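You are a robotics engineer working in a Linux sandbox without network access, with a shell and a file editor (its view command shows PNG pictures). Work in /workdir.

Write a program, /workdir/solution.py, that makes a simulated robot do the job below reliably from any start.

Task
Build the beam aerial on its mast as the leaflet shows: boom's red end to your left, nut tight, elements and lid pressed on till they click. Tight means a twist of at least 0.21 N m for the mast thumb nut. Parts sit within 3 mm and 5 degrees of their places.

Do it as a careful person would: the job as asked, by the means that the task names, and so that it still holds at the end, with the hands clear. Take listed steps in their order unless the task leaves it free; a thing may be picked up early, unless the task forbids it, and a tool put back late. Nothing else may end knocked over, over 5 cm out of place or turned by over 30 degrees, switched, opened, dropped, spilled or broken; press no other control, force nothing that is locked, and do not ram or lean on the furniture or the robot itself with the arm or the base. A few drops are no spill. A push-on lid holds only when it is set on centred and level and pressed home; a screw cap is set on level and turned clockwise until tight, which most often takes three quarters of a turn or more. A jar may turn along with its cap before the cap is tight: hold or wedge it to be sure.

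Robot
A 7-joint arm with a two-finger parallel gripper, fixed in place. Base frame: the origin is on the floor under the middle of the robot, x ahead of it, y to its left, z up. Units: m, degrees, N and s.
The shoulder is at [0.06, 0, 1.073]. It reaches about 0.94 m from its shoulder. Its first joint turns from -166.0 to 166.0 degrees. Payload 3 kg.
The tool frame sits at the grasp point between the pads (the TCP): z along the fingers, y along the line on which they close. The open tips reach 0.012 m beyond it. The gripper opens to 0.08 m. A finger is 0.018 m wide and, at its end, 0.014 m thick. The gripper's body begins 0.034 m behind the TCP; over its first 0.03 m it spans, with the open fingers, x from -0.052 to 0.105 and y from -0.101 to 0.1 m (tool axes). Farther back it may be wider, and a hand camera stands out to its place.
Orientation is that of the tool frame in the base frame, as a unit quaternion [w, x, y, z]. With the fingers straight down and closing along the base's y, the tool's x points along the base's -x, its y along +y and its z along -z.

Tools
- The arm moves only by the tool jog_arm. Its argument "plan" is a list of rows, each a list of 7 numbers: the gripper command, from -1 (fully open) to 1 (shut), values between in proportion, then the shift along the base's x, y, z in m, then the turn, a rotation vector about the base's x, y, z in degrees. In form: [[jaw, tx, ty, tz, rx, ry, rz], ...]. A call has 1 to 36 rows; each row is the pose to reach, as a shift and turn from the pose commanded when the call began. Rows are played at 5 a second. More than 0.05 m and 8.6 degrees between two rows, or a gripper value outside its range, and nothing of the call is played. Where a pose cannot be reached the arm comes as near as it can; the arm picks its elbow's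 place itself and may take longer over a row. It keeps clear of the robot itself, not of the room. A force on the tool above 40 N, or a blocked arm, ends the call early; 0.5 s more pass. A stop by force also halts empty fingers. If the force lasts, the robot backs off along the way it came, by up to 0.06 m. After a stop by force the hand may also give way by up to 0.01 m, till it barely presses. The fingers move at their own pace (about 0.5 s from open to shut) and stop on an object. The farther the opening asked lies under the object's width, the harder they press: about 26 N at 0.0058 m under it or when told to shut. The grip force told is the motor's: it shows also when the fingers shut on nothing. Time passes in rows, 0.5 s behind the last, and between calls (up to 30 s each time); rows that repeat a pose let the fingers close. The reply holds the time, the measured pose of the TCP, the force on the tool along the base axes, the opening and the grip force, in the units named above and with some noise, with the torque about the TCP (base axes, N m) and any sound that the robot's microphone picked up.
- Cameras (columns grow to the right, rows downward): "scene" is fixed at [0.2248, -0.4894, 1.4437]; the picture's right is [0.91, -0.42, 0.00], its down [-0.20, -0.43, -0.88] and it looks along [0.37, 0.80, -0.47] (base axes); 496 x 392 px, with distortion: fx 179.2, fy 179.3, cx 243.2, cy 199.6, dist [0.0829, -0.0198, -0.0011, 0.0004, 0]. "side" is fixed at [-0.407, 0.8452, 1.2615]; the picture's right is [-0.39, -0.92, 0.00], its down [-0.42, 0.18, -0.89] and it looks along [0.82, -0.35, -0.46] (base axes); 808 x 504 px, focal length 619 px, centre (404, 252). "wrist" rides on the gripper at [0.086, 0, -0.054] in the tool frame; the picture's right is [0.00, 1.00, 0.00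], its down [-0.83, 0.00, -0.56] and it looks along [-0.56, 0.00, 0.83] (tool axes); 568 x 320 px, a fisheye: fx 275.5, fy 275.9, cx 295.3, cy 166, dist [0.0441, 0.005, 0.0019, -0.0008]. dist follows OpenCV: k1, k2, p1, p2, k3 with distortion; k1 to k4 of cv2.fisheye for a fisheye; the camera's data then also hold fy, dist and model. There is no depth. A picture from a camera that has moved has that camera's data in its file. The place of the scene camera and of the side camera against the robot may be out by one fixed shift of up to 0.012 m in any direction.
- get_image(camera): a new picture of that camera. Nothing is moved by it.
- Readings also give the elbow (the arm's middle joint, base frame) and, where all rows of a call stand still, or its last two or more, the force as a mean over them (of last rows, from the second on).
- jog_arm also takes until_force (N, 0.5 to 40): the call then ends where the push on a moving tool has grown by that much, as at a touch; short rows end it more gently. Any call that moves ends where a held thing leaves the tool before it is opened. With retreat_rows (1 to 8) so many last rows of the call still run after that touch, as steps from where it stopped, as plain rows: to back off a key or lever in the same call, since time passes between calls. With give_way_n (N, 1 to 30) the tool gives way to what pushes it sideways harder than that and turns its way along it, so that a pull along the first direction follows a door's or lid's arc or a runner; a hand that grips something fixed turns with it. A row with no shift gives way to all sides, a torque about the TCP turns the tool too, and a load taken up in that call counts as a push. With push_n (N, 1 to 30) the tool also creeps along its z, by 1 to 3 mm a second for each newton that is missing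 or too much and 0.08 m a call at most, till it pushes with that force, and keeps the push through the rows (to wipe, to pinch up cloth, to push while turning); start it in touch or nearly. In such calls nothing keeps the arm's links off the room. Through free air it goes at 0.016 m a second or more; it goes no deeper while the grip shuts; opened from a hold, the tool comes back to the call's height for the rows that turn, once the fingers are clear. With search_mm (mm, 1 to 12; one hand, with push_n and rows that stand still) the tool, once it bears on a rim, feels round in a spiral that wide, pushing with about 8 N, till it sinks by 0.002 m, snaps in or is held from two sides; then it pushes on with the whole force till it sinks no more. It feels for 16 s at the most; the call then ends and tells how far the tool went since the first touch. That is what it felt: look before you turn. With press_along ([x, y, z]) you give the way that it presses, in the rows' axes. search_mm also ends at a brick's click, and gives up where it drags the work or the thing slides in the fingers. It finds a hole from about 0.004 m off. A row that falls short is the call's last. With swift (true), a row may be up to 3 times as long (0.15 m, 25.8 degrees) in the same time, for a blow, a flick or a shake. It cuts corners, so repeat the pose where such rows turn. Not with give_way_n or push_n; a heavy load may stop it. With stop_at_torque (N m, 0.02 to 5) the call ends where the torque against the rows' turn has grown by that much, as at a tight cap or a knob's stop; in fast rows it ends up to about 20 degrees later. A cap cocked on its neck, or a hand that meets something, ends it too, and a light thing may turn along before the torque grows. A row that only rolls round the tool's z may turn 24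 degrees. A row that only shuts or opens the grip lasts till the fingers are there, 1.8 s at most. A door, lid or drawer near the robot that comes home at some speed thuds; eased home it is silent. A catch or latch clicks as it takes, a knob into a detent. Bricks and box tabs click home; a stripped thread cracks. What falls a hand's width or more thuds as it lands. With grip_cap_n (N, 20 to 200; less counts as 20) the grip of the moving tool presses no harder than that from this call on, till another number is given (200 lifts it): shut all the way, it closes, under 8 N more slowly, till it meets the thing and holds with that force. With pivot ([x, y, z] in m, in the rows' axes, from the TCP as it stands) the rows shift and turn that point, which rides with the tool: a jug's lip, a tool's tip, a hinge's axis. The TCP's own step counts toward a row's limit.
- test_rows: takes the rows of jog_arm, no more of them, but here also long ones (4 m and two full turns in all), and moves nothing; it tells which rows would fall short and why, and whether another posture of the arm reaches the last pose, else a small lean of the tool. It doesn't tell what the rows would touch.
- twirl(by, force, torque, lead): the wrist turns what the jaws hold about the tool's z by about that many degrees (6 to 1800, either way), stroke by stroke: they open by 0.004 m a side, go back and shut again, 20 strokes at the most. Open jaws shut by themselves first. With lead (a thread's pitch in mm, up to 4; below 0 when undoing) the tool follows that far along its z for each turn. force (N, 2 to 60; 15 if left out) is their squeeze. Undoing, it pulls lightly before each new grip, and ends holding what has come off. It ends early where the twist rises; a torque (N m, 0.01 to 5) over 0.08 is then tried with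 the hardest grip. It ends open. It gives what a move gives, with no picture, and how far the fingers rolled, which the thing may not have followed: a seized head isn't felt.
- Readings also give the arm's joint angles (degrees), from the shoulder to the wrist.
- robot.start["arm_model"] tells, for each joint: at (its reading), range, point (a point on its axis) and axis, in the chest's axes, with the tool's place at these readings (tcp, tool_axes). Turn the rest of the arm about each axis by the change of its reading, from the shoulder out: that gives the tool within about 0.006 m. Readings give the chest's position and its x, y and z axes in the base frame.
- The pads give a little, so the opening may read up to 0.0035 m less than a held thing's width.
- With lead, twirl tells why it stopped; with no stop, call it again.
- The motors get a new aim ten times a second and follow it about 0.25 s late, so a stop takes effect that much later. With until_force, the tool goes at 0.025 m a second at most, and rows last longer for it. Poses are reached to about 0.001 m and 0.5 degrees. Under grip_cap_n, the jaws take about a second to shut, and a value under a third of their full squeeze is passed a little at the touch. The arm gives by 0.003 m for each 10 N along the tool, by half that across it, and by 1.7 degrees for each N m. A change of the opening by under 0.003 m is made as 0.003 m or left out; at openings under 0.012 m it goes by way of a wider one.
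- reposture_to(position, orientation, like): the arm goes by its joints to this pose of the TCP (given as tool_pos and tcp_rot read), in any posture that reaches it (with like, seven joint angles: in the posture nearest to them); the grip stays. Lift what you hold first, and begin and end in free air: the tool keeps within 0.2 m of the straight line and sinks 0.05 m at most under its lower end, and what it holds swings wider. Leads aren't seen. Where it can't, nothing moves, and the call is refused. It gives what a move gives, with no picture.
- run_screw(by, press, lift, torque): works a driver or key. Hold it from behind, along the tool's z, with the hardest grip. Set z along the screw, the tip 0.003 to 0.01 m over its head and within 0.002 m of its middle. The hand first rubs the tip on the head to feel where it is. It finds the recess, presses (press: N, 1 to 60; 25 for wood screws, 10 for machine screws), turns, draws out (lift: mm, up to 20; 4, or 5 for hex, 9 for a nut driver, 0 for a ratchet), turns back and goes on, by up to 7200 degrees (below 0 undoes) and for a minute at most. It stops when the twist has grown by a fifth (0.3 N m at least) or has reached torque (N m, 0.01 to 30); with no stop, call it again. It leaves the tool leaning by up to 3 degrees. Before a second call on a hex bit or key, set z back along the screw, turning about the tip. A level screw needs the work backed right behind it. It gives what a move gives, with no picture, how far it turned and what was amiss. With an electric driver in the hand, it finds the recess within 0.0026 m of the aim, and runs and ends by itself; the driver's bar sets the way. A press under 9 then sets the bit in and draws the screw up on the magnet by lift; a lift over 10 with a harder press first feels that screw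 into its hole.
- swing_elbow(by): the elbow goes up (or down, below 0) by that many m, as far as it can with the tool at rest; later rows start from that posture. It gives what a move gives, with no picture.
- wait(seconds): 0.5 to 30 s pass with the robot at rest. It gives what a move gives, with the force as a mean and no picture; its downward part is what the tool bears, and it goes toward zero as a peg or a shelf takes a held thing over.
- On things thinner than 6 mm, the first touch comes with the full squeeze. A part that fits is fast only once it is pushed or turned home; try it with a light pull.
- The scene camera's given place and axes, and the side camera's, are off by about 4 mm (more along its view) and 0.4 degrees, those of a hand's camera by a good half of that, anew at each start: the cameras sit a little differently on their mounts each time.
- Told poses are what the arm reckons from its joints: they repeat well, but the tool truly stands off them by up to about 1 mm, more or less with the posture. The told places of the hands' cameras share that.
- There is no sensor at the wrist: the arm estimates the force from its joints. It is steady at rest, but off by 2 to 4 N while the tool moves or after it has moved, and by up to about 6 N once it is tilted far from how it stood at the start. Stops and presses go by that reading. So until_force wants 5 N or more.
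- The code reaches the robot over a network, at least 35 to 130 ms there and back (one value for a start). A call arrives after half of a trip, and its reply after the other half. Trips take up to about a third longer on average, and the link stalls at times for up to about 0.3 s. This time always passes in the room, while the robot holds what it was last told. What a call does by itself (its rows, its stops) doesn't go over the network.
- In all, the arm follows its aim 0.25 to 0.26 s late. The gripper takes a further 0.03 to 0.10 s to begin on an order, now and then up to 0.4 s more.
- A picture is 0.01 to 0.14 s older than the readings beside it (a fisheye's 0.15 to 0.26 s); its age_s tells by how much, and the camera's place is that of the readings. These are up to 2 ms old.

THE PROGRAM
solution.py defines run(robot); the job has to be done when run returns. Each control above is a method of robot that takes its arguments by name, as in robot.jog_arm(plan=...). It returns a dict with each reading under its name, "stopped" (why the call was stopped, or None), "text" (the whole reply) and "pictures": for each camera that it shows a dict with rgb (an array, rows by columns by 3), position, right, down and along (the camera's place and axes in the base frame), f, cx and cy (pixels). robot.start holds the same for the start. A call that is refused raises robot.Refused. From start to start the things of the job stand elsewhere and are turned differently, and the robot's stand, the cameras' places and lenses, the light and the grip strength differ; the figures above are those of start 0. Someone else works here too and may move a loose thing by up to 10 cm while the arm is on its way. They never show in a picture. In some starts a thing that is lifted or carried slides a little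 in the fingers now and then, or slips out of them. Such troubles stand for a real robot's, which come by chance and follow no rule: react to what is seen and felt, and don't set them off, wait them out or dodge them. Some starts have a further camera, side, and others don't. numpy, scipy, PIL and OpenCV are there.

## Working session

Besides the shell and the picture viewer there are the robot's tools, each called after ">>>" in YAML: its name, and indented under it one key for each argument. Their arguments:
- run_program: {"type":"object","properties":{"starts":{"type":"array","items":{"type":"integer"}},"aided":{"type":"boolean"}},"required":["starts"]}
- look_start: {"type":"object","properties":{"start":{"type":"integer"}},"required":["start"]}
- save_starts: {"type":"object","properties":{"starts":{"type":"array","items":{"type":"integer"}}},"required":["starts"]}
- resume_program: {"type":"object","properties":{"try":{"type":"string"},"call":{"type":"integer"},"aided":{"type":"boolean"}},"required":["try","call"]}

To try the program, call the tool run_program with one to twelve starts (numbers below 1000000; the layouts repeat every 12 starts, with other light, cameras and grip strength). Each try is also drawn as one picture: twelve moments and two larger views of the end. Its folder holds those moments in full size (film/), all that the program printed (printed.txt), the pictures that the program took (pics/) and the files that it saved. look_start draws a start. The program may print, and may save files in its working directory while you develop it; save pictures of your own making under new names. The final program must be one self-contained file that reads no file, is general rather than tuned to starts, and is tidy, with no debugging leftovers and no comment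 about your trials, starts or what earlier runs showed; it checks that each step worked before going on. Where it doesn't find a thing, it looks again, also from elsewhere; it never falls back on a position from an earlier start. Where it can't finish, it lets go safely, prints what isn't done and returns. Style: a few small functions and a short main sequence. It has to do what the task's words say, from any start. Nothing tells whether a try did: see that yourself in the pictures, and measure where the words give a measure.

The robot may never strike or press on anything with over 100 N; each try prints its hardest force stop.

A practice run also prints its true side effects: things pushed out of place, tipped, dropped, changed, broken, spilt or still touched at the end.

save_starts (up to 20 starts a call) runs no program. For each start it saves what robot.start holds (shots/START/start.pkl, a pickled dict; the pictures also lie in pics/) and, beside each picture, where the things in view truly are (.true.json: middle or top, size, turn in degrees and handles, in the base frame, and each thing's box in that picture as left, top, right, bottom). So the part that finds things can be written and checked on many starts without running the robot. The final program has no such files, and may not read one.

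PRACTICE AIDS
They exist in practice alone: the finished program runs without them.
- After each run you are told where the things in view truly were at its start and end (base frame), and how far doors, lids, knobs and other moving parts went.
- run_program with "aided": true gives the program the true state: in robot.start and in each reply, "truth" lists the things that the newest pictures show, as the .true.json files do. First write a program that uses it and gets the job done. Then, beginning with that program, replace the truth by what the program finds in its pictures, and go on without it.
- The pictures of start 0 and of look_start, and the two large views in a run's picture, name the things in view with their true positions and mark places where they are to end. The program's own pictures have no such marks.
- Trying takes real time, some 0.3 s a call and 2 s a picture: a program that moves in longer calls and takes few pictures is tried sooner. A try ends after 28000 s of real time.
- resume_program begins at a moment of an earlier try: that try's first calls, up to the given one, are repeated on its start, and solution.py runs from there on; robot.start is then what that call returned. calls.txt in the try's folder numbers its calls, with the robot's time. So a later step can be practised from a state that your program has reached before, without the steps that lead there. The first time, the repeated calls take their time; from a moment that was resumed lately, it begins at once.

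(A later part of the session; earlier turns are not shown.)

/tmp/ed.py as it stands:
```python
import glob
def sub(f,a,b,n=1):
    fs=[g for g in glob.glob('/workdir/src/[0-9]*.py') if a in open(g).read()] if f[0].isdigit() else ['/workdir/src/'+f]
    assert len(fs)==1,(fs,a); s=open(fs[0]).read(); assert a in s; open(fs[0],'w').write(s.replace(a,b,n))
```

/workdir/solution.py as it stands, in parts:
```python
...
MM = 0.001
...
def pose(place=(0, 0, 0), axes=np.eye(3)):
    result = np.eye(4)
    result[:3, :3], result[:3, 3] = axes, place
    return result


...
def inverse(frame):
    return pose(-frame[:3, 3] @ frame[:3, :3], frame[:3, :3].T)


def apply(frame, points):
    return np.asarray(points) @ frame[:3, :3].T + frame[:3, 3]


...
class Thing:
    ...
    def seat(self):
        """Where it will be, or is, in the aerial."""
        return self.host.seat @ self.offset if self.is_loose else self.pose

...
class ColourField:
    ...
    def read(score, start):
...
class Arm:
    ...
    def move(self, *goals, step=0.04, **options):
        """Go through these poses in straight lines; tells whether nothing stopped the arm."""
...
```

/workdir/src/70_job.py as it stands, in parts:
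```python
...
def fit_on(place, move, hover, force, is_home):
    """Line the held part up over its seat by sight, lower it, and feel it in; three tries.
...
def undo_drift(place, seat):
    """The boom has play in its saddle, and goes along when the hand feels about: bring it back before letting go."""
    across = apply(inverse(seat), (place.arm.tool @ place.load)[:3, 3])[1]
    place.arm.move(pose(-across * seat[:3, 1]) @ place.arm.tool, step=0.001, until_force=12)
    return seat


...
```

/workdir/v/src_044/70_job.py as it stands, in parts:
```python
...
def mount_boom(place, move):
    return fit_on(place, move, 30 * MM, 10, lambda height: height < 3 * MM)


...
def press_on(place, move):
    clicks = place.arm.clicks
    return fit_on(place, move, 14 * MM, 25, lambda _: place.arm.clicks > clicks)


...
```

```bash
cd /workdir; cat src/70_job.py
```

```text
# ---------------------------------------------------------------- taking and setting down

TOUCH = 7


def unscrew(place):
    """Turn the held nut till it comes off its stud."""
    arm, nut, place.held = place.arm, place.held, None
    for _ in range(4):
        arm.note(arm.robot.twirl(by=-1080, force=30, torque=0.5, lead=-1.0))
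        trace('undo', arm.reply['fingers rolled'], arm.stopped, arm.reply['width'], arm.reply['finger_force'], arm.tool, arm.reply['text'][:400])
        if arm.reply['finger_force'] > 5:
            place.held, nut.is_loose = nut, True
            return
    raise Trouble('the nut did not come off')


def take(place, move):
    """Go to the thing, look at it once more, grip it and lift it."""
    arm, thing, grip = place.arm, move.thing, move.grip
    planned, arm.opening, place.retreat = thing.pose, move.pick.opening, move.pick.empty[-1]
    thing.tries.append(planned @ grip.aim)
    place.travel(pose(place.retreat) @ planned @ grip.aim)
    view = place.picture()
    if not place.refit(thing, view) or gap(planned, thing.pose)[0] > 6 * MM:
        raise Trouble(f'the {thing.name} part is not where it was')
    place.check_neighbours(thing, thing.pose, view)
    tool = thing.pose @ grip.aim
    arm.move(*[tool @ shift(z=-25 * MM)] * 2, step=0.015)
    if not arm.feel_to(tool, TOUCH + 2):
        raise Trouble(f'the hand met something on its way to the {thing.name} part')
    arm.set_jaws(0.0)
    trace('grip', thing.name, arm.reply['width'] - grip.width, arm.reply['finger_force'], inverse(tool) @ arm.tool)
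    if not grip.width - 3.5 * MM < arm.reply['width'] < grip.span + 1.5 * MM:
        arm.opening = move.pick.opening
        raise Trouble(f'the fingers missed the {thing.name} part')
    x, _, z = apply(inverse(arm.tool), tool[:3, 3])
    has_turned = arm.reply['width'] < grip.width + 1.5 * MM
    thing.pose = arm.tool @ shift(x, 0, z) @ inverse(grip.tool if has_turned else grip.aim)
    place.refit(thing, place.picture())
    place.held, place.load = thing, inverse(arm.tool) @ thing.pose
    if not thing.is_loose:
        unscrew(place)
    place.lift = [pose(way) @ arm.tool for way in (np.zeros(3), *move.pick.loaded)]
    if not arm.move(*place.lift[1:], step=0.012):
        place.held = None
        raise Trouble(f'the {thing.name} part was caught on something')


def let_go(place, opening, way):
    place.items()
    place.held = None
    place.arm.set_jaws(opening)
    place.arm.move(pose(way) @ place.arm.tool, step=0.015)


def put(place, goal):
    """Lower the held thing onto the table, or as near to it as the hand can go."""
    tool = goal @ inverse(place.load)
    tool = shift(z=max(0, TABLE + 1 * MM - lowest(tool, place.arm.reply['width']))) @ tool
    place.arm.move(*[shift(z=25 * MM) @ tool] * 2, step=0.012)
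    place.arm.feel_to(shift(z=-1 * MM) @ tool, TOUCH)
    trace('down', place.held.name, place.arm.stopped is not None, pose(place.arm.tool[:3, 3] - tool[:3, 3]))


def tip_over(place, boom):
    """The boom is too long to be rolled in the hand: draw its far top edge over and down with one fingertip."""
    arm, place.held = place.arm, None
    arm.set_jaws(TIPPING_JAWS)
    on_table = shift(z=TABLE - apply(arm.tool, fingers(TIPPING_JAWS).skin)[:, 2].min()) @ arm.tool
    path = (0, 20), (-14, 20), (-14, 12.7), (-14, 12.7), (-10, 13), (-6, 12.2), (-2, 10), (1, 7.5), (8, 7.5)
    arm.move(*(pose((across * boom.pose[:3, 2] + height * UP) * MM) @ on_table for across, height in path), step=0.002)
    trace('tip', arm.stopped)
    arm.move(shift(z=STANDOFF) @ arm.tool, step=0.015)


def set_down(place, move):
    goal = move.goal @ move.grip.tool @ place.load if move.grip.is_rough else move.goal
    move.thing.times_moved, move.thing.is_doubted = move.thing.times_moved + 1, False
    place.travel(shift(z=STANDOFF) @ goal @ inverse(place.load))
    view = place.picture()
    place.check_neighbours(move.thing, move.goal, view)
    if not move.grip.is_rough:
        place.refit_load(view)
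    put(place, goal)
    if move.thing.name == 'boom' and move.thing.rest != 0:
        move.thing.pose = goal
        return tip_over(place, move.thing)
    let_go(place, max(move.place.opening, place.arm.reply['width'] + 6 * MM), move.place.empty[-1])
    move.thing.pose = goal
    if not place.refit(move.thing, place.picture()):
        raise Trouble(f'the {move.thing.name} part did not stay as it was set down')


def get_clear(place):
    """After a trouble: lay what is still held back where it came from, and take the hand away."""
    arm = place.arm
    if place.held and arm.reply['width'] > 1 * MM:
        with contextlib.suppress(Trouble, arm.robot.Refused):
            arm.move(shift(z=STANDOFF) @ arm.tool, step=0.005, until_force=15)
            place.travel(place.lift[-1])
            arm.move(*place.lift[-2::-1], step=0.005, until_force=TOUCH)
    with contextlib.suppress(Trouble, arm.robot.Refused):
        let_go(place, max(arm.opening, arm.reply['width'] + 4 * MM), place.retreat)
    place.retreat = 0.02 * UP


# ---------------------------------------------------------------- mounting

def fit_on(place, move, hover, force, is_home):
    """Line the held part up over its seat by sight, lower it, and feel it in; three tries.

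    is_home tells from the part's height over its seat whether it went in.
    """
    arm, thing = place.arm, move.thing
    about = inverse(thing.seat) @ move.goal
    place.travel(shift(z=STANDOFF) @ move.goal @ inverse(place.load))
    for _ in range(3):
        for _ in range(2):
            view = place.picture()
            place.refit_load(view)
            place.refit(thing.host, view)
            arm.move(*[shift(z=hover) @ thing.seat @ about @ inverse(place.load)] * 2, step=0.01)
        seat = thing.seat @ about
        arm.move(seat @ inverse(place.load), step=0.002, until_force=TOUCH)
        trace('touch', thing.name, (arm.tool @ place.load - seat)[2, 3])
        for is_last in (False, True):
            arm.jog(*[STILL] * 5, push_n=force, search_mm=4, press_along=[0, 0, -1])
            along, _, height = apply(inverse(seat), (arm.tool @ place.load)[:3, 3])
            trace('search', thing.name, height, along, np.array(arm.reply.get('the tool went since the first touch', 0)) * 1e3, arm.reply.get('heard'), (arm.stopped or '')[17:50])
            if is_home(height):
                return seat
            if not is_last:
                arm.move(pose(-along * seat[:3, 0]) @ arm.tool, step=0.001, until_force=12)
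        if not arm.move(shift(z=hover + 2 * MM - height) @ arm.tool, step=0.003, until_force=15):
            break
    thing.is_doubted = height > 6 * MM
    thing.host.is_doubted = thing.name in HOLES and height < 2 * MM and not arm.clicks and len(thing.host.tries) > 1
    raise Trouble(f'the {thing.name} part did not go onto its seat')


def undo_drift(place, seat):
    """The boom has play in its saddle, and goes along when the hand feels about: bring it back before letting go."""
    across = apply(inverse(seat), (place.arm.tool @ place.load)[:3, 3])[1]
    place.arm.move(pose(-across * seat[:3, 1]) @ place.arm.tool, step=0.001, until_force=12)
    return seat


def mount_boom(place, move):
    return undo_drift(place, fit_on(place, move, 30 * MM, 10, lambda height: height < 3 * MM))


def square_boom(place, move):
    """Set the boom straight before the nut goes on: pinch it far from the stud, with the jaws on the mast's line."""
    arm, boom, scene = place.arm, move.thing, place.planner.scene(move.thing)
    side = np.sign(move.grip.tool[0, 3])
    tools = (boom.pose @ shift(side * x * MM) @ move.grip.tool for x in (130, -190, 90, -150))
    tool = next((tool for tool in tools if posture(tool)[2] > 0.1 and scene.room(tool, arm.opening) > 5 * MM), None)
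    if tool is not None:
        opening = arm.opening
        place.travel(shift(z=STANDOFF) @ tool)
        if arm.feel_to(tool, TOUCH + 2):
            arm.set_jaws(0.0)
        let_go(place, opening, STANDOFF * UP)


def mount_nut(place, move):
    """Set the nut on the stud's thread, run it down, and pull it tight: as hard as the pads bear, 0.22 N m at least."""
    arm = place.arm
    seat = fit_on(place, move, 15 * MM, 10, lambda height: 1 * MM < height < 9 * MM)
    grip_point, place.held = (seat @ inverse(place.load))[:3, 3], None

    def twirl(by, torque):
        arm.note(arm.robot.twirl(by=by, force=20, torque=torque, lead=1.0))
        arm.opening = max(arm.reply['width'], move.place.opening)
        trace('twirl', torque, arm.reply['fingers rolled'], arm.stopped, pose(arm.tool[:3, 3] - grip_point))
        if 'nothing' in (arm.stopped or ''):
            raise Trouble('the nut fell off the stud')
        return 'torque' in (arm.stopped or '')

    for _ in range(16):
        is_down = twirl(540, 0.12)
        arm.move(shift(z=grip_point[2] + 4 * MM - arm.tool[2, 3]) @ arm.tool, step=0.003)
        for torque in (0.3, 0.26, 0.22) if is_down else ():
            if twirl(60, torque):
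                print(f'The nut is tight at {torque} N m.')
                return seat
    raise Trouble('the nut did not come tight')


def press_on(place, move):
    clicks = place.arm.clicks
    return undo_drift(place, fit_on(place, move, 14 * MM, 25, lambda _: place.arm.clicks > clicks))


def carry_out(place, move):
    way_back = Move(move.thing, move.grip, move.thing.pose, False, move.place, move.pick)
    take(place, move)
    if not move.mounts:
        return set_down(place, move)
    seat = {'boom': mount_boom, 'nut': mount_nut}.get(move.thing.name, press_on)(place, move)
    move.thing.is_loose, move.thing.way_back = False, way_back
    let_go(place, max(move.place.opening, place.arm.opening), move.place.empty[-1])
    move.thing.pose = seat
    if move.thing.name == 'boom':
        square_boom(place, move)


# ---------------------------------------------------------------- the job

def check_boom(place):
    """A boom that has tumbled may be upside down. It looks the same then, but no element clicks onto it.

    In that case take the nut off again, and count the boom as lying on its side: it is then tipped over twice.
    """
    boom, nut = place.things['boom'], place.things['nut']
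    if boom.is_doubted and not boom.is_loose:
        if not nut.is_loose:
            carry_out(place, nut.way_back)
        boom.is_loose, boom.pose = True, boom.pose @ shift(0, 7.4 * MM, 7.4 * MM) @ turn('x', 90)


def build(place):
    """Mount part after part; eight troubles with one part end the job.

    Look again after a trouble, after laying the boom down, and after righting a part whose top and bottom look alike.
    """
    troubles, must_look = collections.Counter(), not restore(place)
    while todo := place.planner.todo:
        try:
            if must_look:
                place.survey(is_thorough=troubles[todo[0]] % 3 == 2)
            checkpoint(place)
            check_boom(place)
            move = place.planner.next_move()
            trace('move', move)
            is_unsure = move.thing.name in PLAIN and move.thing.rest != 0
            carry_out(place, move)
            must_look = is_unsure and move.thing.rest == 0 or move.thing.name == 'boom' and not move.mounts
            place.is_fresh = False
        except (Trouble, place.arm.robot.Refused) as trouble:
            print(f'{trouble}; looking again')
            trace('TROUBLE', trouble)
            get_clear(place)
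            troubles[todo[0]] += 1
            must_look = True
            if troubles[todo[0]] == 8:
                return


def run(robot):
    place = Workplace(robot)
    build(place)
    with contextlib.suppress(Trouble, robot.Refused):
        place.arm.move(within_reach(shift(z=0.08) @ place.arm.tool))
    left = [thing.name for thing in place.planner.todo]
    print('Not mounted: ' + ', '.join(left) if left else 'The aerial is built.')
```

```bash
cd /workdir; cat > /tmp/e46.py <<'EOF'
exec(open('/tmp/ed.py').read())
sub('70_job.py', '''def undo_drift(place, seat):
    """The boom has play in its saddle, and goes along when the hand feels about: bring it back before letting go."""
    across = apply(inverse(seat), (place.arm.tool @ place.load)[:3, 3])[1]
    place.arm.move(pose(-across * seat[:3, 1]) @ place.arm.tool, step=0.001, until_force=12)
    return seat


''', '')
sub('70_job.py', "return undo_drift(place, fit_on(place, move, 30 * MM, 10, lambda height: height < 3 * MM))", "return fit_on(place, move, 30 * MM, 10, lambda height: height < 3 * MM)")
sub('70_job.py', "return undo_drift(place, fit_on(place, move, 14 * MM, 25, lambda _: place.arm.clicks > clicks))", "return fit_on(place, move, 14 * MM, 25, lambda _: place.arm.clicks > clicks)")
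sub('70_job.py', '"""Set the boom straight before the nut goes on: pinch it far from the stud, with the jaws on the mast\'s line."""', '"""The boom has play in its saddle: set it straight by a pinch far from the stud, with the jaws on its line."""')
EOF
python3 /tmp/e46.py; ./build.sh final; cp -r src v/src_046; cp solution.py v/sol_046.py; diff v/sol_044.py solution.py; wc -l solution.py; awk 'length>120' solution.py | wc -l; grep -n "trace\|checkpoint\|restore\|open(\|pickle\|truth" solution.py; python3 -m py_compile solution.py && echo ok; python3 -m pyflakes solution.py 2>&1 | head
```

```text
1540 solution.py
1439a1440,1453
> def square_boom(place, move):
>     """The boom has play in its saddle: set it straight by a pinch far from the stud, with the jaws on its line."""
>     arm, boom, scene = place.arm, move.thing, place.planner.scene(move.thing)
>     side = np.sign(move.grip.tool[0, 3])
>     tools = (boom.pose @ shift(side * x * MM) @ move.grip.tool for x in (130, -190, 90, -150))
>     tool = next((tool for tool in tools if posture(tool)[2] > 0.1 and scene.room(tool, arm.opening) > 5 * MM), None)
>     if tool is not None:
>         opening = arm.opening
>         place.travel(shift(z=STANDOFF) @ tool)
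>         if arm.feel_to(tool, TOUCH + 2):
>             arm.set_jaws(0.0)
>         let_go(place, opening, STANDOFF * UP)
> 
> 
1476a1491,1492
>     if move.thing.name == 'boom':
>         square_boom(place, move)
1540 solution.py
0
76:    cosine = (np.trace(a[:3, :3].T @ b[:3, :3]) - 1) / 2
ok
python3.13: No module named pyflakes
```

>>> run_program:
  starts: [200001,200002,200003,200004,200005,200006,200007,200008,200009,200010,200011,200012]

```text
start 200001: the program ran to its end; ended at 1020 s after 479 calls; force stops 0; side effects: none; picture: runs/046_start200001/film.png
truly, at the start (base frame, m): aerial boom middle [0.282, 0.437, 0.747], turned -44.0 degrees; mast thumb nut middle [0.483, 0.43, 0.747], turned 135.0 degrees; white reflector element middle [0.468, 0.533, 0.753], turned -43.0 degrees; black dipole element middle [0.339, 0.744, 0.757], turned -35.0 degrees; red director element middle [0.54, 0.355, 0.75], turned -147.0 degrees; orange director element middle [0.131, 0.681, 0.75], turned -88.0 degrees; yellow director element middle [0.273, 0.604, 0.753], turned -50.0 degrees; green director element middle [0.207, 0.626, 0.753], turned -35.0 degrees; blue director element middle [0.54, 0.514, 0.753], turned -66.0 degrees; purple director element middle [0.374, 0.549, 0.75], turned -47.0 degrees; dipole lid middle [0.294, 0.817, 0.746], turned -56.0 degrees
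truly, at the end (base frame, m): aerial boom middle [0.461, 0.649, 0.807], turned -45.0 degrees; mast thumb nut middle [0.463, 0.647, 0.822], turned 162.0 degrees; white reflector element middle [0.338, 0.773, 0.817], turned -45.0 degrees; black dipole element middle [0.37, 0.74, 0.821], turned 135.0 degrees; red director element middle [0.403, 0.708, 0.817], turned 135.0 degrees; orange director element middle [0.434, 0.677, 0.817], turned -45.0 degrees; yellow director element middle [0.493, 0.617, 0.817], turned -45.0 degrees; green director element middle [0.525, 0.585, 0.817], turned -45.0 degrees; blue director element middle [0.558, 0.552, 0.817], turned 135.0 degrees; purple director element middle [0.59, 0.519, 0.817], turned -45.0 degrees; dipole lid middle [0.37, 0.74, 0.836], turned 135.0 degrees; beam aerial leaflet middle [0.585, 0.758, 0.873], turned -47.0 degrees; blue test plug middle [0.187, 0.843, 0.746], turned -45.0 degrees; blue test plug middle [0.15, 0.88, 0.746], turned -45.0 degrees; blue test lead middle [0.084, 0.777, 0.743]; black test plug middle [0.113, 0.917, 0.746], turned -45.0 degrees
the white part has been moved; looking again
The nut is tight at 0.3 N m.
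The aerial is built.

start 200002: the program ran to its end; ended at 1240 s after 611 calls; force stops 0; side effects: none; picture: runs/046_start200002/film.png
truly, at the start (base frame, m): aerial boom middle [0.217, 0.465, 0.747], turned -44.0 degrees; mast thumb nut middle [0.593, 0.543, 0.747], turned 164.0 degrees; white reflector element middle [0.441, 0.54, 0.75], turned 32.0 degrees; black dipole element middle [0.233, 0.624, 0.757], turned -47.0 degrees; red director element middle [0.498, 0.414, 0.75], turned -42.0 degrees; orange director element middle [0.179, 0.725, 0.75], turned 128.0 degrees; yellow director element middle [0.346, 0.622, 0.75], turned 6.0 degrees; green director element middle [0.193, 0.658, 0.753], turned -50.0 degrees; blue director element middle [0.384, 0.431, 0.753], turned -45.0 degrees; purple director element middle [0.286, 0.54, 0.753], turned -23.0 degrees; dipole lid middle [0.291, 0.798, 0.746], turned 70.0 degrees; swab tube middle [0.509, 0.226, 0.783], turned -35.0 degrees; flux jar middle [0.569, 0.286, 0.764], turned -35.0 degrees; alcohol bottle middle [0.629, 0.346, 0.789], turned -35.0 degrees
truly, at the end (base frame, m): aerial boom middle [0.39, 0.65, 0.807], turned -45.0 degrees; mast thumb nut middle [0.392, 0.647, 0.822], turned 8.0 degrees; white reflector element middle [0.268, 0.774, 0.817], turned -45.0 degrees; black dipole element middle [0.3, 0.741, 0.821], turned -46.0 degrees; red director element middle [0.332, 0.708, 0.817], turned -45.0 degrees; orange director element middle [0.363, 0.677, 0.817], turned 135.0 degrees; yellow director element middle [0.422, 0.617, 0.817], turned 134.0 degrees; green director element middle [0.455, 0.584, 0.817], turned -45.0 degrees; blue director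 element middle [0.487, 0.552, 0.817], turned -45.0 degrees; purple director element middle [0.519, 0.519, 0.817], turned -45.0 degrees; dipole lid middle [0.3, 0.741, 0.836], turned 134.0 degrees; blue test plug middle [0.116, 0.843, 0.746], turned -45.0 degrees; blue test plug middle [0.08, 0.88, 0.746], turned -45.0 degrees; beam aerial leaflet middle [0.63, 0.733, 0.873], turned -38.0 degrees; blue test lead middle [0.013, 0.777, 0.743]; black test plug middle [0.042, 0.917, 0.746], turned -45.0 degrees
the white part is not where it was; looking again
the part slipped out of the fingers; looking again
The nut is tight at 0.3 N m.
the part slipped out of the fingers; looking again
The aerial is built.

start 200003: the program ran to its end; ended at 987 s after 459 calls; force stops 0; side effects: none; picture: runs/046_start200003/film.png
truly, at the start (base frame, m): aerial boom middle [0.3, 0.393, 0.747], turned -45.0 degrees; mast thumb nut middle [0.691, 0.368, 0.747], turned 30.0 degrees; white reflector element middle [0.459, 0.372, 0.753], turned -49.0 degrees; black dipole element middle [0.363, 0.53, 0.757], turned -55.0 degrees; red director element middle [0.547, 0.278, 0.753], turned -67.0 degrees; orange director element middle [0.222, 0.62, 0.75], turned 100.0 degrees; yellow director element middle [0.417, 0.393, 0.753], turned -44.0 degrees; green director element middle [0.293, 0.552, 0.75], turned 140.0 degrees; blue director element middle [0.512, 0.335, 0.75], turned -56.0 degrees; purple director element middle [0.446, 0.515, 0.753], turned -40.0 degrees; dipole lid middle [0.356, 0.62, 0.746], turned -158.0 degrees; blue test lead middle [0.119, 0.67, 0.743]
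truly, at the end (base frame, m): aerial boom middle [0.496, 0.543, 0.807], turned -45.0 degrees; mast thumb nut middle [0.499, 0.541, 0.822], turned 73.0 degrees; white reflector element middle [0.374, 0.668, 0.817], turned -45.0 degrees; black dipole element middle [0.406, 0.635, 0.821], turned -45.0 degrees; red director element middle [0.438, 0.602, 0.817], turned -45.0 degrees; orange director element middle [0.469, 0.571, 0.817], turned -45.0 degrees; yellow director element middle [0.528, 0.511, 0.817], turned -46.0 degrees; green director element middle [0.561, 0.478, 0.817], turned -45.0 degrees; blue director element middle [0.593, 0.446, 0.817], turned -45.0 degrees; purple director element middle [0.625, 0.413, 0.817], turned 135.0 degrees; dipole lid middle [0.406, 0.635, 0.836], turned -45.0 degrees; beam aerial leaflet middle [0.6, 0.676, 0.873], turned -28.0 degrees; blue test plug middle [0.222, 0.737, 0.746], turned -45.0 degrees; blue test plug middle [0.186, 0.774, 0.746], turned -45.0 degrees; blue test lead middle [0.119, 0.67, 0.743]; black test plug middle [0.148, 0.811, 0.746], turned -45.0 degrees
the nut part is not where it was; looking again
The nut is tight at 0.22 N m.
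the part slipped out of the fingers; looking again
The aerial is built.

start 200004: the program ran to its end; ended at 1210 s after 595 calls; force stops 1, the hardest at 40 N; side effects: none; picture: runs/046_start200004/film.png
truly, at the start (base frame, m): aerial boom middle [0.25, 0.528, 0.747], turned -45.0 degrees; mast thumb nut middle [0.513, 0.441, 0.747], turned -72.0 degrees; white reflector element middle [0.395, 0.514, 0.753], turned -51.0 degrees; black dipole element middle [0.266, 0.643, 0.757], turned -42.0 degrees; red director element middle [0.441, 0.353, 0.75], turned 104.0 degrees; orange director element middle [0.15, 0.743, 0.75], turned -179.0 degrees; yellow director element middle [0.341, 0.544, 0.753], turned -58.0 degrees; green director element middle [0.305, 0.778, 0.753], turned -53.0 degrees; blue director element middle [0.422, 0.63, 0.753], turned -39.0 degrees; purple director element middle [0.328, 0.619, 0.753], turned -61.0 degrees; dipole lid middle [0.231, 0.841, 0.746], turned -154.0 degrees
truly, at the end (base frame, m): aerial boom middle [0.425, 0.685, 0.807], turned -45.0 degrees; mast thumb nut middle [0.428, 0.682, 0.822], turned -11.0 degrees; white reflector element middle [0.302, 0.808, 0.817], turned 135.0 degrees; black dipole element middle [0.335, 0.776, 0.821], turned 135.0 degrees; red director element middle [0.367, 0.743, 0.817], turned -45.0 degrees; orange director element middle [0.398, 0.712, 0.817], turned -45.0 degrees; yellow director element middle [0.457, 0.652, 0.817], turned -45.0 degrees; green director element middle [0.49, 0.62, 0.817], turned -45.0 degrees; blue director element middle [0.522, 0.587, 0.817], turned -45.0 degrees; purple director element middle [0.555, 0.554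, 0.817], turned -45.0 degrees; dipole lid middle [0.335, 0.776, 0.836], turned -45.0 degrees; beam aerial leaflet middle [0.582, 0.844, 0.873], turned -34.0 degrees; blue test plug middle [0.152, 0.879, 0.746], turned -45.0 degrees; blue test plug middle [0.115, 0.915, 0.746], turned -45.0 degrees; blue test lead middle [0.048, 0.812, 0.743]; black test plug middle [0.077, 0.953, 0.746], turned -45.0 degrees
the part slipped out of the fingers; looking again
The nut is tight at 0.3 N m.
the part slipped out of the fingers; looking again
the part slipped out of the fingers; looking again
The aerial is built.

start 200005: the program ran to its end; ended at 1103 s after 551 calls; force stops 0; side effects: none; picture: runs/046_start200005/film.png
truly, at the start (base frame, m): aerial boom middle [0.209, 0.469, 0.747], turned -47.0 degrees; mast thumb nut middle [0.511, 0.579, 0.747], turned -6.0 degrees; white reflector element middle [0.356, 0.478, 0.753], turned -56.0 degrees; black dipole element middle [0.251, 0.639, 0.757], turned -35.0 degrees; red director element middle [0.454, 0.343, 0.75], turned -169.0 degrees; orange director element middle [0.208, 0.738, 0.75], turned 50.0 degrees; yellow director element middle [0.346, 0.577, 0.753], turned -42.0 degrees; green director element middle [0.143, 0.653, 0.753], turned -35.0 degrees; blue director element middle [0.415, 0.43, 0.75], turned -38.0 degrees; purple director element middle [0.272, 0.581, 0.753], turned -46.0 degrees; dipole lid middle [0.314, 0.805, 0.746], turned -123.0 degrees; swab tube middle [0.509, 0.226, 0.783], turned -35.0 degrees; flux jar middle [0.569, 0.286, 0.764], turned -35.0 degrees; alcohol bottle middle [0.629, 0.346, 0.789], turned -35.0 degrees
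truly, at the end (base frame, m): aerial boom middle [0.39, 0.649, 0.807], turned -45.0 degrees; mast thumb nut middle [0.392, 0.647, 0.822], turned 18.0 degrees; white reflector element middle [0.267, 0.773, 0.817], turned -45.0 degrees; black dipole element middle [0.299, 0.74, 0.821], turned -45.0 degrees; red director element middle [0.332, 0.708, 0.817], turned -45.0 degrees; orange director element middle [0.363, 0.676, 0.817], turned 135.0 degrees; yellow director element middle [0.422, 0.617, 0.817], turned -45.0 degrees; green director element middle [0.455, 0.585, 0.817], turned -44.0 degrees; blue director element middle [0.487, 0.552, 0.817], turned 135.0 degrees; purple director element middle [0.52, 0.52, 0.817], turned -45.0 degrees; dipole lid middle [0.299, 0.74, 0.836], turned 135.0 degrees; beam aerial leaflet middle [0.563, 0.769, 0.873], turned -43.0 degrees; blue test plug middle [0.116, 0.843, 0.746], turned -45.0 degrees; blue test plug middle [0.08, 0.88, 0.746], turned -45.0 degrees; blue test lead middle [0.013, 0.777, 0.743]; black test plug middle [0.042, 0.917, 0.746], turned -45.0 degrees
The nut is tight at 0.3 N m.
the part slipped out of the fingers; looking again
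the part slipped out of the fingers; looking again
the part slipped out of the fingers; looking again
The aerial is built.

start 200006: the program ran to its end; ended at 981 s after 466 calls; force stops 0; side effects: none; picture: runs/046_start200006/film.png
truly, at the start (base frame, m): aerial boom middle [0.211, 0.464, 0.747], turned -43.0 degrees; mast thumb nut middle [0.589, 0.503, 0.747], turned -138.0 degrees; white reflector element middle [0.343, 0.484, 0.753], turned -49.0 degrees; black dipole element middle [0.244, 0.607, 0.757], turned -42.0 degrees; red director element middle [0.461, 0.324, 0.75], turned 53.0 degrees; orange director element middle [0.088, 0.728, 0.75], turned 13.0 degrees; yellow director element middle [0.363, 0.586, 0.753], turned -52.0 degrees; green director element middle [0.248, 0.735, 0.75], turned -13.0 degrees; blue director element middle [0.471, 0.437, 0.75], turned -148.0 degrees; purple director element middle [0.268, 0.56, 0.753], turned -52.0 degrees; dipole lid middle [0.154, 0.778, 0.746], turned -152.0 degrees; swab tube middle [0.509, 0.226, 0.783], turned -35.0 degrees; flux jar middle [0.569, 0.286, 0.764], turned -35.0 degrees; alcohol bottle middle [0.629, 0.346, 0.789], turned -35.0 degrees; beam aerial leaflet middle [0.492, 0.791, 0.873], turned -29.0 degrees
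truly, at the end (base frame, m): aerial boom middle [0.39, 0.649, 0.807], turned -45.0 degrees; mast thumb nut middle [0.392, 0.647, 0.822], turned -48.0 degrees; white reflector element middle [0.266, 0.772, 0.817], turned -45.0 degrees; black dipole element middle [0.299, 0.74, 0.821], turned -44.0 degrees; red director element middle [0.331, 0.707, 0.817], turned 135.0 degrees; orange director element middle [0.363, 0.676, 0.817], turned -45.0 degrees; yellow director element middle [0.422, 0.617, 0.817], turned 135.0 degrees; green director element middle [0.455, 0.585, 0.817], turned -45.0 degrees; blue director element middle [0.487, 0.552, 0.817], turned -45.0 degrees; purple director element middle [0.52, 0.52, 0.817], turned -45.0 degrees; dipole lid middle [0.299, 0.74, 0.836], turned -45.0 degrees; beam aerial leaflet middle [0.492, 0.791, 0.873], turned -29.0 degrees; blue test plug middle [0.116, 0.843, 0.746], turned -45.0 degrees; blue test plug middle [0.08, 0.88, 0.746], turned -45.0 degrees; blue test lead middle [0.013, 0.777, 0.743]; black test plug middle [0.042, 0.917, 0.746], turned -45.0 degrees
The nut is tight at 0.3 N m.
the part slipped out of the fingers; looking again
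The aerial is built.

start 200007: the program ran to its end; ended at 965 s after 464 calls; force stops 0; side effects: none; picture: runs/046_start200007/film.png
truly, at the start (base frame, m): aerial boom middle [0.32, 0.425, 0.747], turned -41.0 degrees; mast thumb nut middle [0.667, 0.496, 0.747], turned -88.0 degrees; white reflector element middle [0.538, 0.443, 0.75], turned 145.0 degrees; black dipole element middle [0.376, 0.536, 0.757], turned -40.0 degrees; red director element middle [0.554, 0.306, 0.75], turned 143.0 degrees; orange director element middle [0.251, 0.664, 0.75], turned -48.0 degrees; yellow director element middle [0.469, 0.47, 0.75], turned -31.0 degrees; green director element middle [0.353, 0.628, 0.753], turned -25.0 degrees; blue director element middle [0.539, 0.372, 0.753], turned -42.0 degrees; purple director element middle [0.412, 0.497, 0.753], turned -50.0 degrees; dipole lid middle [0.478, 0.686, 0.746], turned 61.0 degrees; blue test lead middle [0.154, 0.706, 0.743]; black test lead middle [0.08, 0.78, 0.743]
truly, at the end (base frame, m): aerial boom middle [0.531, 0.579, 0.807], turned -45.0 degrees; mast thumb nut middle [0.534, 0.576, 0.822], turned 4.0 degrees; white reflector element middle [0.408, 0.702, 0.817], turned -45.0 degrees; black dipole element middle [0.44, 0.669, 0.821], turned -45.0 degrees; red director element middle [0.473, 0.637, 0.817], turned 135.0 degrees; orange director element middle [0.504, 0.606, 0.817], turned -45.0 degrees; yellow director element middle [0.564, 0.546, 0.817], turned -45.0 degrees; green director element middle [0.596, 0.514, 0.817], turned 135.0 degrees; blue director element middle [0.629, 0.481, 0.817], turned -45.0 degrees; purple director element middle [0.661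, 0.449, 0.817], turned -45.0 degrees; dipole lid middle [0.44, 0.669, 0.836], turned 135.0 degrees; blue test plug middle [0.258, 0.772, 0.746], turned -45.0 degrees; beam aerial leaflet middle [0.741, 0.711, 0.873], turned -51.0 degrees; blue test plug middle [0.221, 0.809, 0.746], turned -45.0 degrees; blue test lead middle [0.154, 0.706, 0.743]; black test plug middle [0.183, 0.847, 0.746], turned -45.0 degrees
The nut is tight at 0.3 N m.
The aerial is built.

start 200008: the program ran to its end; ended at 808 s after 372 calls; force stops 0; side effects: none; picture: runs/046_start200008/film.png
truly, at the start (base frame, m): aerial boom middle [0.197, 0.5, 0.747], turned -44.0 degrees; mast thumb nut middle [0.568, 0.599, 0.747], turned 85.0 degrees; white reflector element middle [0.504, 0.482, 0.75], turned 24.0 degrees; black dipole element middle [0.309, 0.611, 0.757], turned 129.0 degrees; red director element middle [0.522, 0.323, 0.75], turned 78.0 degrees; orange director element middle [0.146, 0.675, 0.75], turned 119.0 degrees; yellow director element middle [0.388, 0.514, 0.753], turned -38.0 degrees; green director element middle [0.234, 0.635, 0.753], turned -57.0 degrees; blue director element middle [0.397, 0.43, 0.753], turned -43.0 degrees; purple director element middle [0.302, 0.512, 0.753], turned -28.0 degrees; dipole lid middle [0.414, 0.777, 0.746], turned -106.0 degrees
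truly, at the end (base frame, m): aerial boom middle [0.425, 0.614, 0.807], turned -45.0 degrees; mast thumb nut middle [0.428, 0.612, 0.822], turned -54.0 degrees; white reflector element middle [0.303, 0.738, 0.817], turned 135.0 degrees; black dipole element middle [0.335, 0.705, 0.821], turned 135.0 degrees; red director element middle [0.367, 0.672, 0.817], turned 135.0 degrees; orange director element middle [0.398, 0.641, 0.817], turned 135.0 degrees; yellow director element middle [0.458, 0.581, 0.817], turned -45.0 degrees; green director element middle [0.49, 0.549, 0.817], turned -45.0 degrees; blue director element middle [0.522, 0.516, 0.817], turned -45.0 degrees; purple director element middle [0.555, 0.484, 0.817], turned -45.0 degrees; dipole lid middle [0.335, 0.705, 0.836], turned 135.0 degrees; blue test plug middle [0.152, 0.808, 0.746], turned -45.0 degrees; beam aerial leaflet middle [0.568, 0.848, 0.873], turned -42.0 degrees; blue test plug middle [0.115, 0.845, 0.746], turned -45.0 degrees; blue test lead middle [0.048, 0.741, 0.743]; black test plug middle [0.077, 0.882, 0.746], turned -45.0 degrees
The nut is tight at 0.3 N m.
The aerial is built.

start 200009: the program ran to its end; ended at 908 s after 448 calls; force stops 0; side effects: none; picture: runs/046_start200009/film.png
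truly, at the start (base frame, m): aerial boom middle [0.198, 0.483, 0.747], turned -43.0 degrees; mast thumb nut middle [0.567, 0.433, 0.747], turned 127.0 degrees; white reflector element middle [0.489, 0.57, 0.75], turned 54.0 degrees; black dipole element middle [0.233, 0.611, 0.757], turned -43.0 degrees; red director element middle [0.495, 0.377, 0.75], turned -177.0 degrees; orange director element middle [0.149, 0.785, 0.75], turned -81.0 degrees; yellow director element middle [0.37, 0.601, 0.753], turned -41.0 degrees; green director element middle [0.21, 0.656, 0.753], turned -47.0 degrees; blue director element middle [0.365, 0.44, 0.753], turned -59.0 degrees; purple director element middle [0.275, 0.516, 0.753], turned -70.0 degrees; dipole lid middle [0.303, 0.738, 0.746], turned -20.0 degrees; swab tube middle [0.509, 0.226, 0.783], turned -35.0 degrees; flux jar middle [0.569, 0.286, 0.764], turned -35.0 degrees; alcohol bottle middle [0.629, 0.346, 0.789], turned -35.0 degrees
truly, at the end (base frame, m): aerial boom middle [0.39, 0.649, 0.807], turned -45.0 degrees; mast thumb nut middle [0.392, 0.647, 0.822], turned 148.0 degrees; white reflector element middle [0.267, 0.773, 0.817], turned 135.0 degrees; black dipole element middle [0.3, 0.741, 0.821], turned -45.0 degrees; red director element middle [0.332, 0.708, 0.817], turned 135.0 degrees; orange director element middle [0.363, 0.677, 0.817], turned 134.0 degrees; yellow director element middle [0.422, 0.617, 0.817], turned 135.0 degrees; green director element middle [0.455, 0.584, 0.817], turned -45.0 degrees; blue director element middle [0.487, 0.552, 0.817], turned -45.0 degrees; purple director element middle [0.519, 0.519, 0.817], turned -45.0 degrees; dipole lid middle [0.3, 0.741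, 0.836], turned -45.0 degrees; beam aerial leaflet middle [0.46, 0.846, 0.873], turned -46.0 degrees; blue test plug middle [0.116, 0.843, 0.746], turned -45.0 degrees; blue test plug middle [0.08, 0.88, 0.746], turned -45.0 degrees; blue test lead middle [0.013, 0.777, 0.743]; black test plug middle [0.042, 0.917, 0.746], turned -45.0 degrees
The nut is tight at 0.3 N m.
the part slipped out of the fingers; looking again
The aerial is built.

start 200010: the program ran to its end; ended at 1048 s after 517 calls; force stops 0; side effects: none; picture: runs/046_start200010/film.png
truly, at the start (base frame, m): aerial boom middle [0.398, 0.218, 0.747], turned -42.0 degrees; mast thumb nut middle [0.701, 0.306, 0.747], turned -24.0 degrees; white reflector element middle [0.576, 0.179, 0.753], turned -42.0 degrees; black dipole element middle [0.467, 0.349, 0.757], turned -41.0 degrees; red director element middle [0.801, 0.139, 0.75], turned 96.0 degrees; orange director element middle [0.317, 0.43, 0.75], turned -87.0 degrees; yellow director element middle [0.595, 0.3, 0.753], turned -34.0 degrees; green director element middle [0.412, 0.391, 0.753], turned -50.0 degrees; blue director element middle [0.619, 0.13, 0.753], turned -35.0 degrees; purple director element middle [0.487, 0.281, 0.75], turned 149.0 degrees; dipole lid middle [0.516, 0.622, 0.746], turned -148.0 degrees; swab tube middle [0.721, -0.057, 0.783], turned -35.0 degrees; flux jar middle [0.781, 0.004, 0.764], turned -35.0 degrees
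truly, at the end (base frame, m): aerial boom middle [0.602, 0.367, 0.807], turned -45.0 degrees; mast thumb nut middle [0.605, 0.364, 0.822], turned -63.0 degrees; white reflector element middle [0.478, 0.49, 0.817], turned -45.0 degrees; black dipole element middle [0.511, 0.457, 0.821], turned -45.0 degrees; red director element middle [0.543, 0.425, 0.817], turned -45.0 degrees; orange director element middle [0.575, 0.394, 0.817], turned -45.0 degrees; yellow director element middle [0.634, 0.335, 0.817], turned -45.0 degrees; green director element middle [0.667, 0.302, 0.817], turned -45.0 degrees; blue director element middle [0.699, 0.27, 0.817], turned 135.0 degrees; purple director element middle [0.732, 0.237, 0.817], turned -45.0 degrees; dipole lid middle [0.511, 0.457, 0.836], turned -45.0 degrees; blue test plug middle [0.328, 0.56, 0.746], turned -45.0 degrees; beam aerial leaflet middle [0.814, 0.461, 0.873], turned -61.0 degrees; blue test plug middle [0.292, 0.597, 0.746], turned -45.0 degrees; blue test lead middle [0.225, 0.494, 0.743]; black test plug middle [0.254, 0.635, 0.746], turned -45.0 degrees
The nut is tight at 0.3 N m.
the part slipped out of the fingers; looking again
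the part slipped out of the fingers; looking again
The aerial is built.

start 200011: the program ran to its end; ended at 1106 s after 537 calls; force stops 0; side effects: none; picture: runs/046_start200011/film.png
truly, at the start (base frame, m): aerial boom middle [0.408, 0.377, 0.747], turned 3.0 degrees; mast thumb nut middle [0.691, 0.569, 0.747], turned 174.0 degrees; white reflector element middle [0.521, 0.582, 0.753], turned 4.0 degrees; black dipole element middle [0.317, 0.479, 0.757], turned 5.0 degrees; red director element middle [0.666, 0.456, 0.75], turned -166.0 degrees; orange director element middle [0.187, 0.565, 0.75], turned 25.0 degrees; yellow director element middle [0.447, 0.532, 0.75], turned -7.0 degrees; green director element middle [0.248, 0.503, 0.753], turned -2.0 degrees; blue director element middle [0.576, 0.61, 0.753], turned -9.0 degrees; purple director element middle [0.385, 0.495, 0.753], turned -4.0 degrees; dipole lid middle [0.274, 0.75, 0.746], turned -39.0 degrees; blue test lead middle [0.06, 0.458, 0.743]; blue test plug middle [0.086, 0.578, 0.746], turned 0.0 degrees; blue test plug middle [0.034, 0.578, 0.746], turned 0.0 degrees; black test lead middle [-0.045, 0.458, 0.743]; black test plug middle [-0.019, 0.578, 0.746], turned 0.0 degrees
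truly, at the end (base frame, m): aerial boom middle [0.417, 0.635, 0.807], turned 0.0 degrees; mast thumb nut middle [0.42, 0.635, 0.822], turned 138.0 degrees; white reflector element middle [0.242, 0.636, 0.817], turned 0.0 degrees; black dipole element middle [0.288, 0.635, 0.821], turned 0.0 degrees; red director element middle [0.334, 0.635, 0.817], turned -1.0 degrees; orange director element middle [0.378, 0.635, 0.817], turned 180.0 degrees; yellow director element middle [0.462, 0.635, 0.817], turned 180.0 degrees; green director element middle [0.508, 0.634, 0.817], turned 0.0 degrees; blue director element middle [0.554, 0.634, 0.817], turned 180.0 degrees; purple director element middle [0.6, 0.634, 0.817], turned 0.0 degrees; dipole lid middle [0.288, 0.635, 0.836], turned 180.0 degrees; blue test plug middle [0.086, 0.578, 0.746], turned 0.0 degrees; blue test plug middle [0.034, 0.578, 0.746], turned 0.0 degrees; beam aerial leaflet middle [0.551, 0.823, 0.873], turned -2.0 degrees; blue test lead middle [0.06, 0.458, 0.743]; black test plug middle [-0.019, 0.578, 0.746], turned 0.0 degrees
The nut is tight at 0.3 N m.
the part slipped out of the fingers; looking again
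the part slipped out of the fingers; looking again
The aerial is built.

start 200012: the program ran to its end; ended at 1413 s after 657 calls; force stops 0; side effects: none; picture: runs/046_start200012/film.png
truly, at the start (base frame, m): aerial boom middle [0.476, 0.293, 0.747], turned -89.0 degrees; mast thumb nut middle [0.767, 0.025, 0.747], turned 46.0 degrees; white reflector element middle [0.63, 0.15, 0.75], turned 83.0 degrees; black dipole element middle [0.619, 0.319, 0.757], turned -93.0 degrees; red director element middle [0.508, -0.006, 0.75], turned 161.0 degrees; orange director element middle [0.665, 0.459, 0.75], turned -46.0 degrees; yellow director element middle [0.555, 0.242, 0.753], turned -99.0 degrees; green director element middle [0.554, 0.397, 0.753], turned -95.0 degrees; blue director element middle [0.642, 0.072, 0.75], turned 85.0 degrees; purple director element middle [0.666, 0.257, 0.75], turned 104.0 degrees; dipole lid middle [0.808, 0.46, 0.746], turned 110.0 degrees
truly, at the end (base frame, m): aerial boom middle [0.735, 0.234, 0.807], turned -90.0 degrees; mast thumb nut middle [0.735, 0.23, 0.822], turned 68.0 degrees; white reflector element middle [0.735, 0.408, 0.817], turned 91.0 degrees; black dipole element middle [0.735, 0.362, 0.821], turned -90.0 degrees; red director element middle [0.735, 0.316, 0.817], turned 90.0 degrees; orange director element middle [0.735, 0.272, 0.817], turned -90.0 degrees; yellow director element middle [0.735, 0.188, 0.817], turned -89.0 degrees; green director element middle [0.735, 0.142, 0.817], turned -90.0 degrees; blue director element middle [0.735, 0.096, 0.817], turned -90.0 degrees; purple director element middle [0.736, 0.05, 0.817], turned -90.0 degrees;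 dipole lid middle [0.735, 0.362, 0.836], turned -89.0 degrees; beam aerial leaflet middle [0.927, 0.19, 0.873], turned -92.0 degrees; blue test plug middle [0.678, 0.564, 0.746], turned -90.0 degrees; blue test plug middle [0.678, 0.616, 0.746], turned -90.0 degrees; blue test lead middle [0.558, 0.59, 0.743]; black test plug middle [0.678, 0.669, 0.746], turned -90.0 degrees
the white part has been moved; looking again
the part slipped out of the fingers; looking again
The nut is tight at 0.22 N m.
the part slipped out of the fingers; looking again
The aerial is built.
```

```bash
cd /workdir; ls runs/046_start200004; head -5 runs/046_start200004/calls.txt; grep -n -i "force\b" runs/046_start200004/calls.txt | grep -v until_force | head -10; echo; for s in 200003 200012; do echo == $s; grep -n twirl runs/046_start$s/calls.txt | cut -c1-260; done; cat /tmp/chk.py | head -60
```

```text
calls.txt
film
film.png
pics
printed.txt
solution.py
1 5.1 s jog_arm
2 6.2 s wait
3 6.3 s get_image
4 9.1 s jog_arm
5 10.2 s wait

== 200003
97:97 240.8 s twirl
99:99 279.5 s twirl
101:101 317.8 s twirl
103:103 355.9 s twirl
105:105 375.8 s twirl
107:107 384.2 s twirl
108:108 391.4 s twirl
109:109 403.2 s twirl
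== 200012
249:249 555.6 s twirl
251:251 594.3 s twirl
253:253 633.5 s twirl
255:255 672.5 s twirl
257:257 684.8 s twirl
259:259 692.2 s twirl
260:260 707.0 s twirl
261:261 714.6 s twirl
262:262 733.5 s twirl
264:264 749.6 s twirl
265:265 765.4 s twirl
266:266 784.2 s twirl
import numpy as np
# x, y, z, turn of boom, nut, white, black, red, orange, yellow, green, blue, purple, lid as told after the run
D={
100001:"390 649 807 -45;392 647 822 0;267 773 817 135;300 741 821 -45;332 708 817 135;363 677 817 134;422 617 817 134;454 584 817 -45;487 551 817 -45;519 519 817 -45;300 741 836 -46",
100002:"602 367 807 -46;605 364 822 0;481 492 817 -46;513 459 821 -46;545 426 817 -46;576 394 817 -46;634 334 817 -46;666 301 817 -46;698 267 817 134;729 234 817 -46;513 459 836 134",
100003:"417 635 807 0;420 635 822 0;242 636 817 0;288 636 821 -1;334 635 817 179;378 635 817 180;462 635 817 0;508 634 817 -1;554 634 817 179;600 634 817 0;288 636 836 -1",
100004:"735 233 807 -91;735 230 822 0;739 408 817 -91;738 362 821 -91;737 316 817 -91;736 272 817 -91;734 188 817 -91;733 142 817 -91;732 96 817 -91;731 50 817 -91;738 362 836 -91",
100005:"461 649 807 -45;463 647 822 0;337 772 817 -45;370 740 821 -45;402 707 817 135;433 676 817 -45;493 617 817 -45;525 584 817 -45;558 552 817 135;590 519 817 -45;370 740 836 135",
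100006:"390 649 807 -45;392 647 822 0;266 772 817 -45;299 740 821 -45;332 707 817 135;363 676 817 135;422 617 817 135;455 585 817 -45;487 552 817 -45;520 520 817 -45;299 740 836 135",
100007:"496 543 807 -45;499 541 822 0;372 666 817 -45;405 633 821 -45;437 601 817 -44;469 570 817 -45;529 511 817 -45;561 479 817 136;594 447 817 -44;627 415 817 -44;405 633 836 135",
100008:"425 685 807 -46;428 682 822 0;304 810 817 134;336 777 821 -46;368 744 817 135;399 712 817 -46;457 652 817 -45;489 619 817 134;521 586 817 134;553 553 817 -46;336 777 836 -46",
100009:"390 650 807 -44;392 647 822 0;265 772 817 -44;298 740 821 -44;331 708 817 -44;362 677 817 -45;422 618 817 -45;455 586 817 -44;488 553 817 136;521 521 817 -45;298 740 836 -44",
100010:"390 650 807 -44;392 647 822 0;265 772 817 -44;298 739 821 -44;331 707 817 136;362 676 817 -44;422 618 817 136;455 585 817 -44;488 553 817 -44;521 521 817 -44;298 739 836 -45",
100011:"531 579 807 -46;534 576 822 0;411 705 816 -46;442 672 821 -46;474 638 817 -46;505 607 817 134;563 546 817 134;595 513 817 134;627 480 817 -46;659 447 817 -46;442 672 836 134",
100012:"426 614 807 -45;428 612 822 0;303 738 817 135;335 706 821 135;368 673 817 135;399 641 817 -45;457 581 817 -46;490 549 817 -45;522 516 817 -46;554 483 817 -45;335 706 836 134"}
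H=np.array([-178,-132,-86,-42,42,88,134,180,-132]); Z=np.array([817,821,817,817,817,817,817,817,836])
for s,t in D.items():
    a=np.array([r.split() for r in t.split(';')],float); nut=a[1]; P=a[2:]
    d=P[7,:2]-P[0,:2]; d/=np.linalg.norm(d); yaw=np.degrees(np.arctan2(d[1],d[0])); nom=round(yaw/45)*45
    e=np.linalg.norm(np.c_[P[:,:2]-nut[:2]-H[:,None]*d,P[:,2]-Z],axis=1); n=np.array([np.cos(np.radians(nom)),np.sin(np.radians(nom))])
    e2=np.linalg.norm(P[:,:2]-nut[:2]-H[:,None]*n,axis=1)
    print(s,f'boom off the mast {yaw-nom:+.1f} deg | worst part off its hole {e.max():.1f} mm, {abs((P[:,3]-yaw+90)%180-90).max():.1f} deg | off the ideal line {e2.max():.1f} mm')
```

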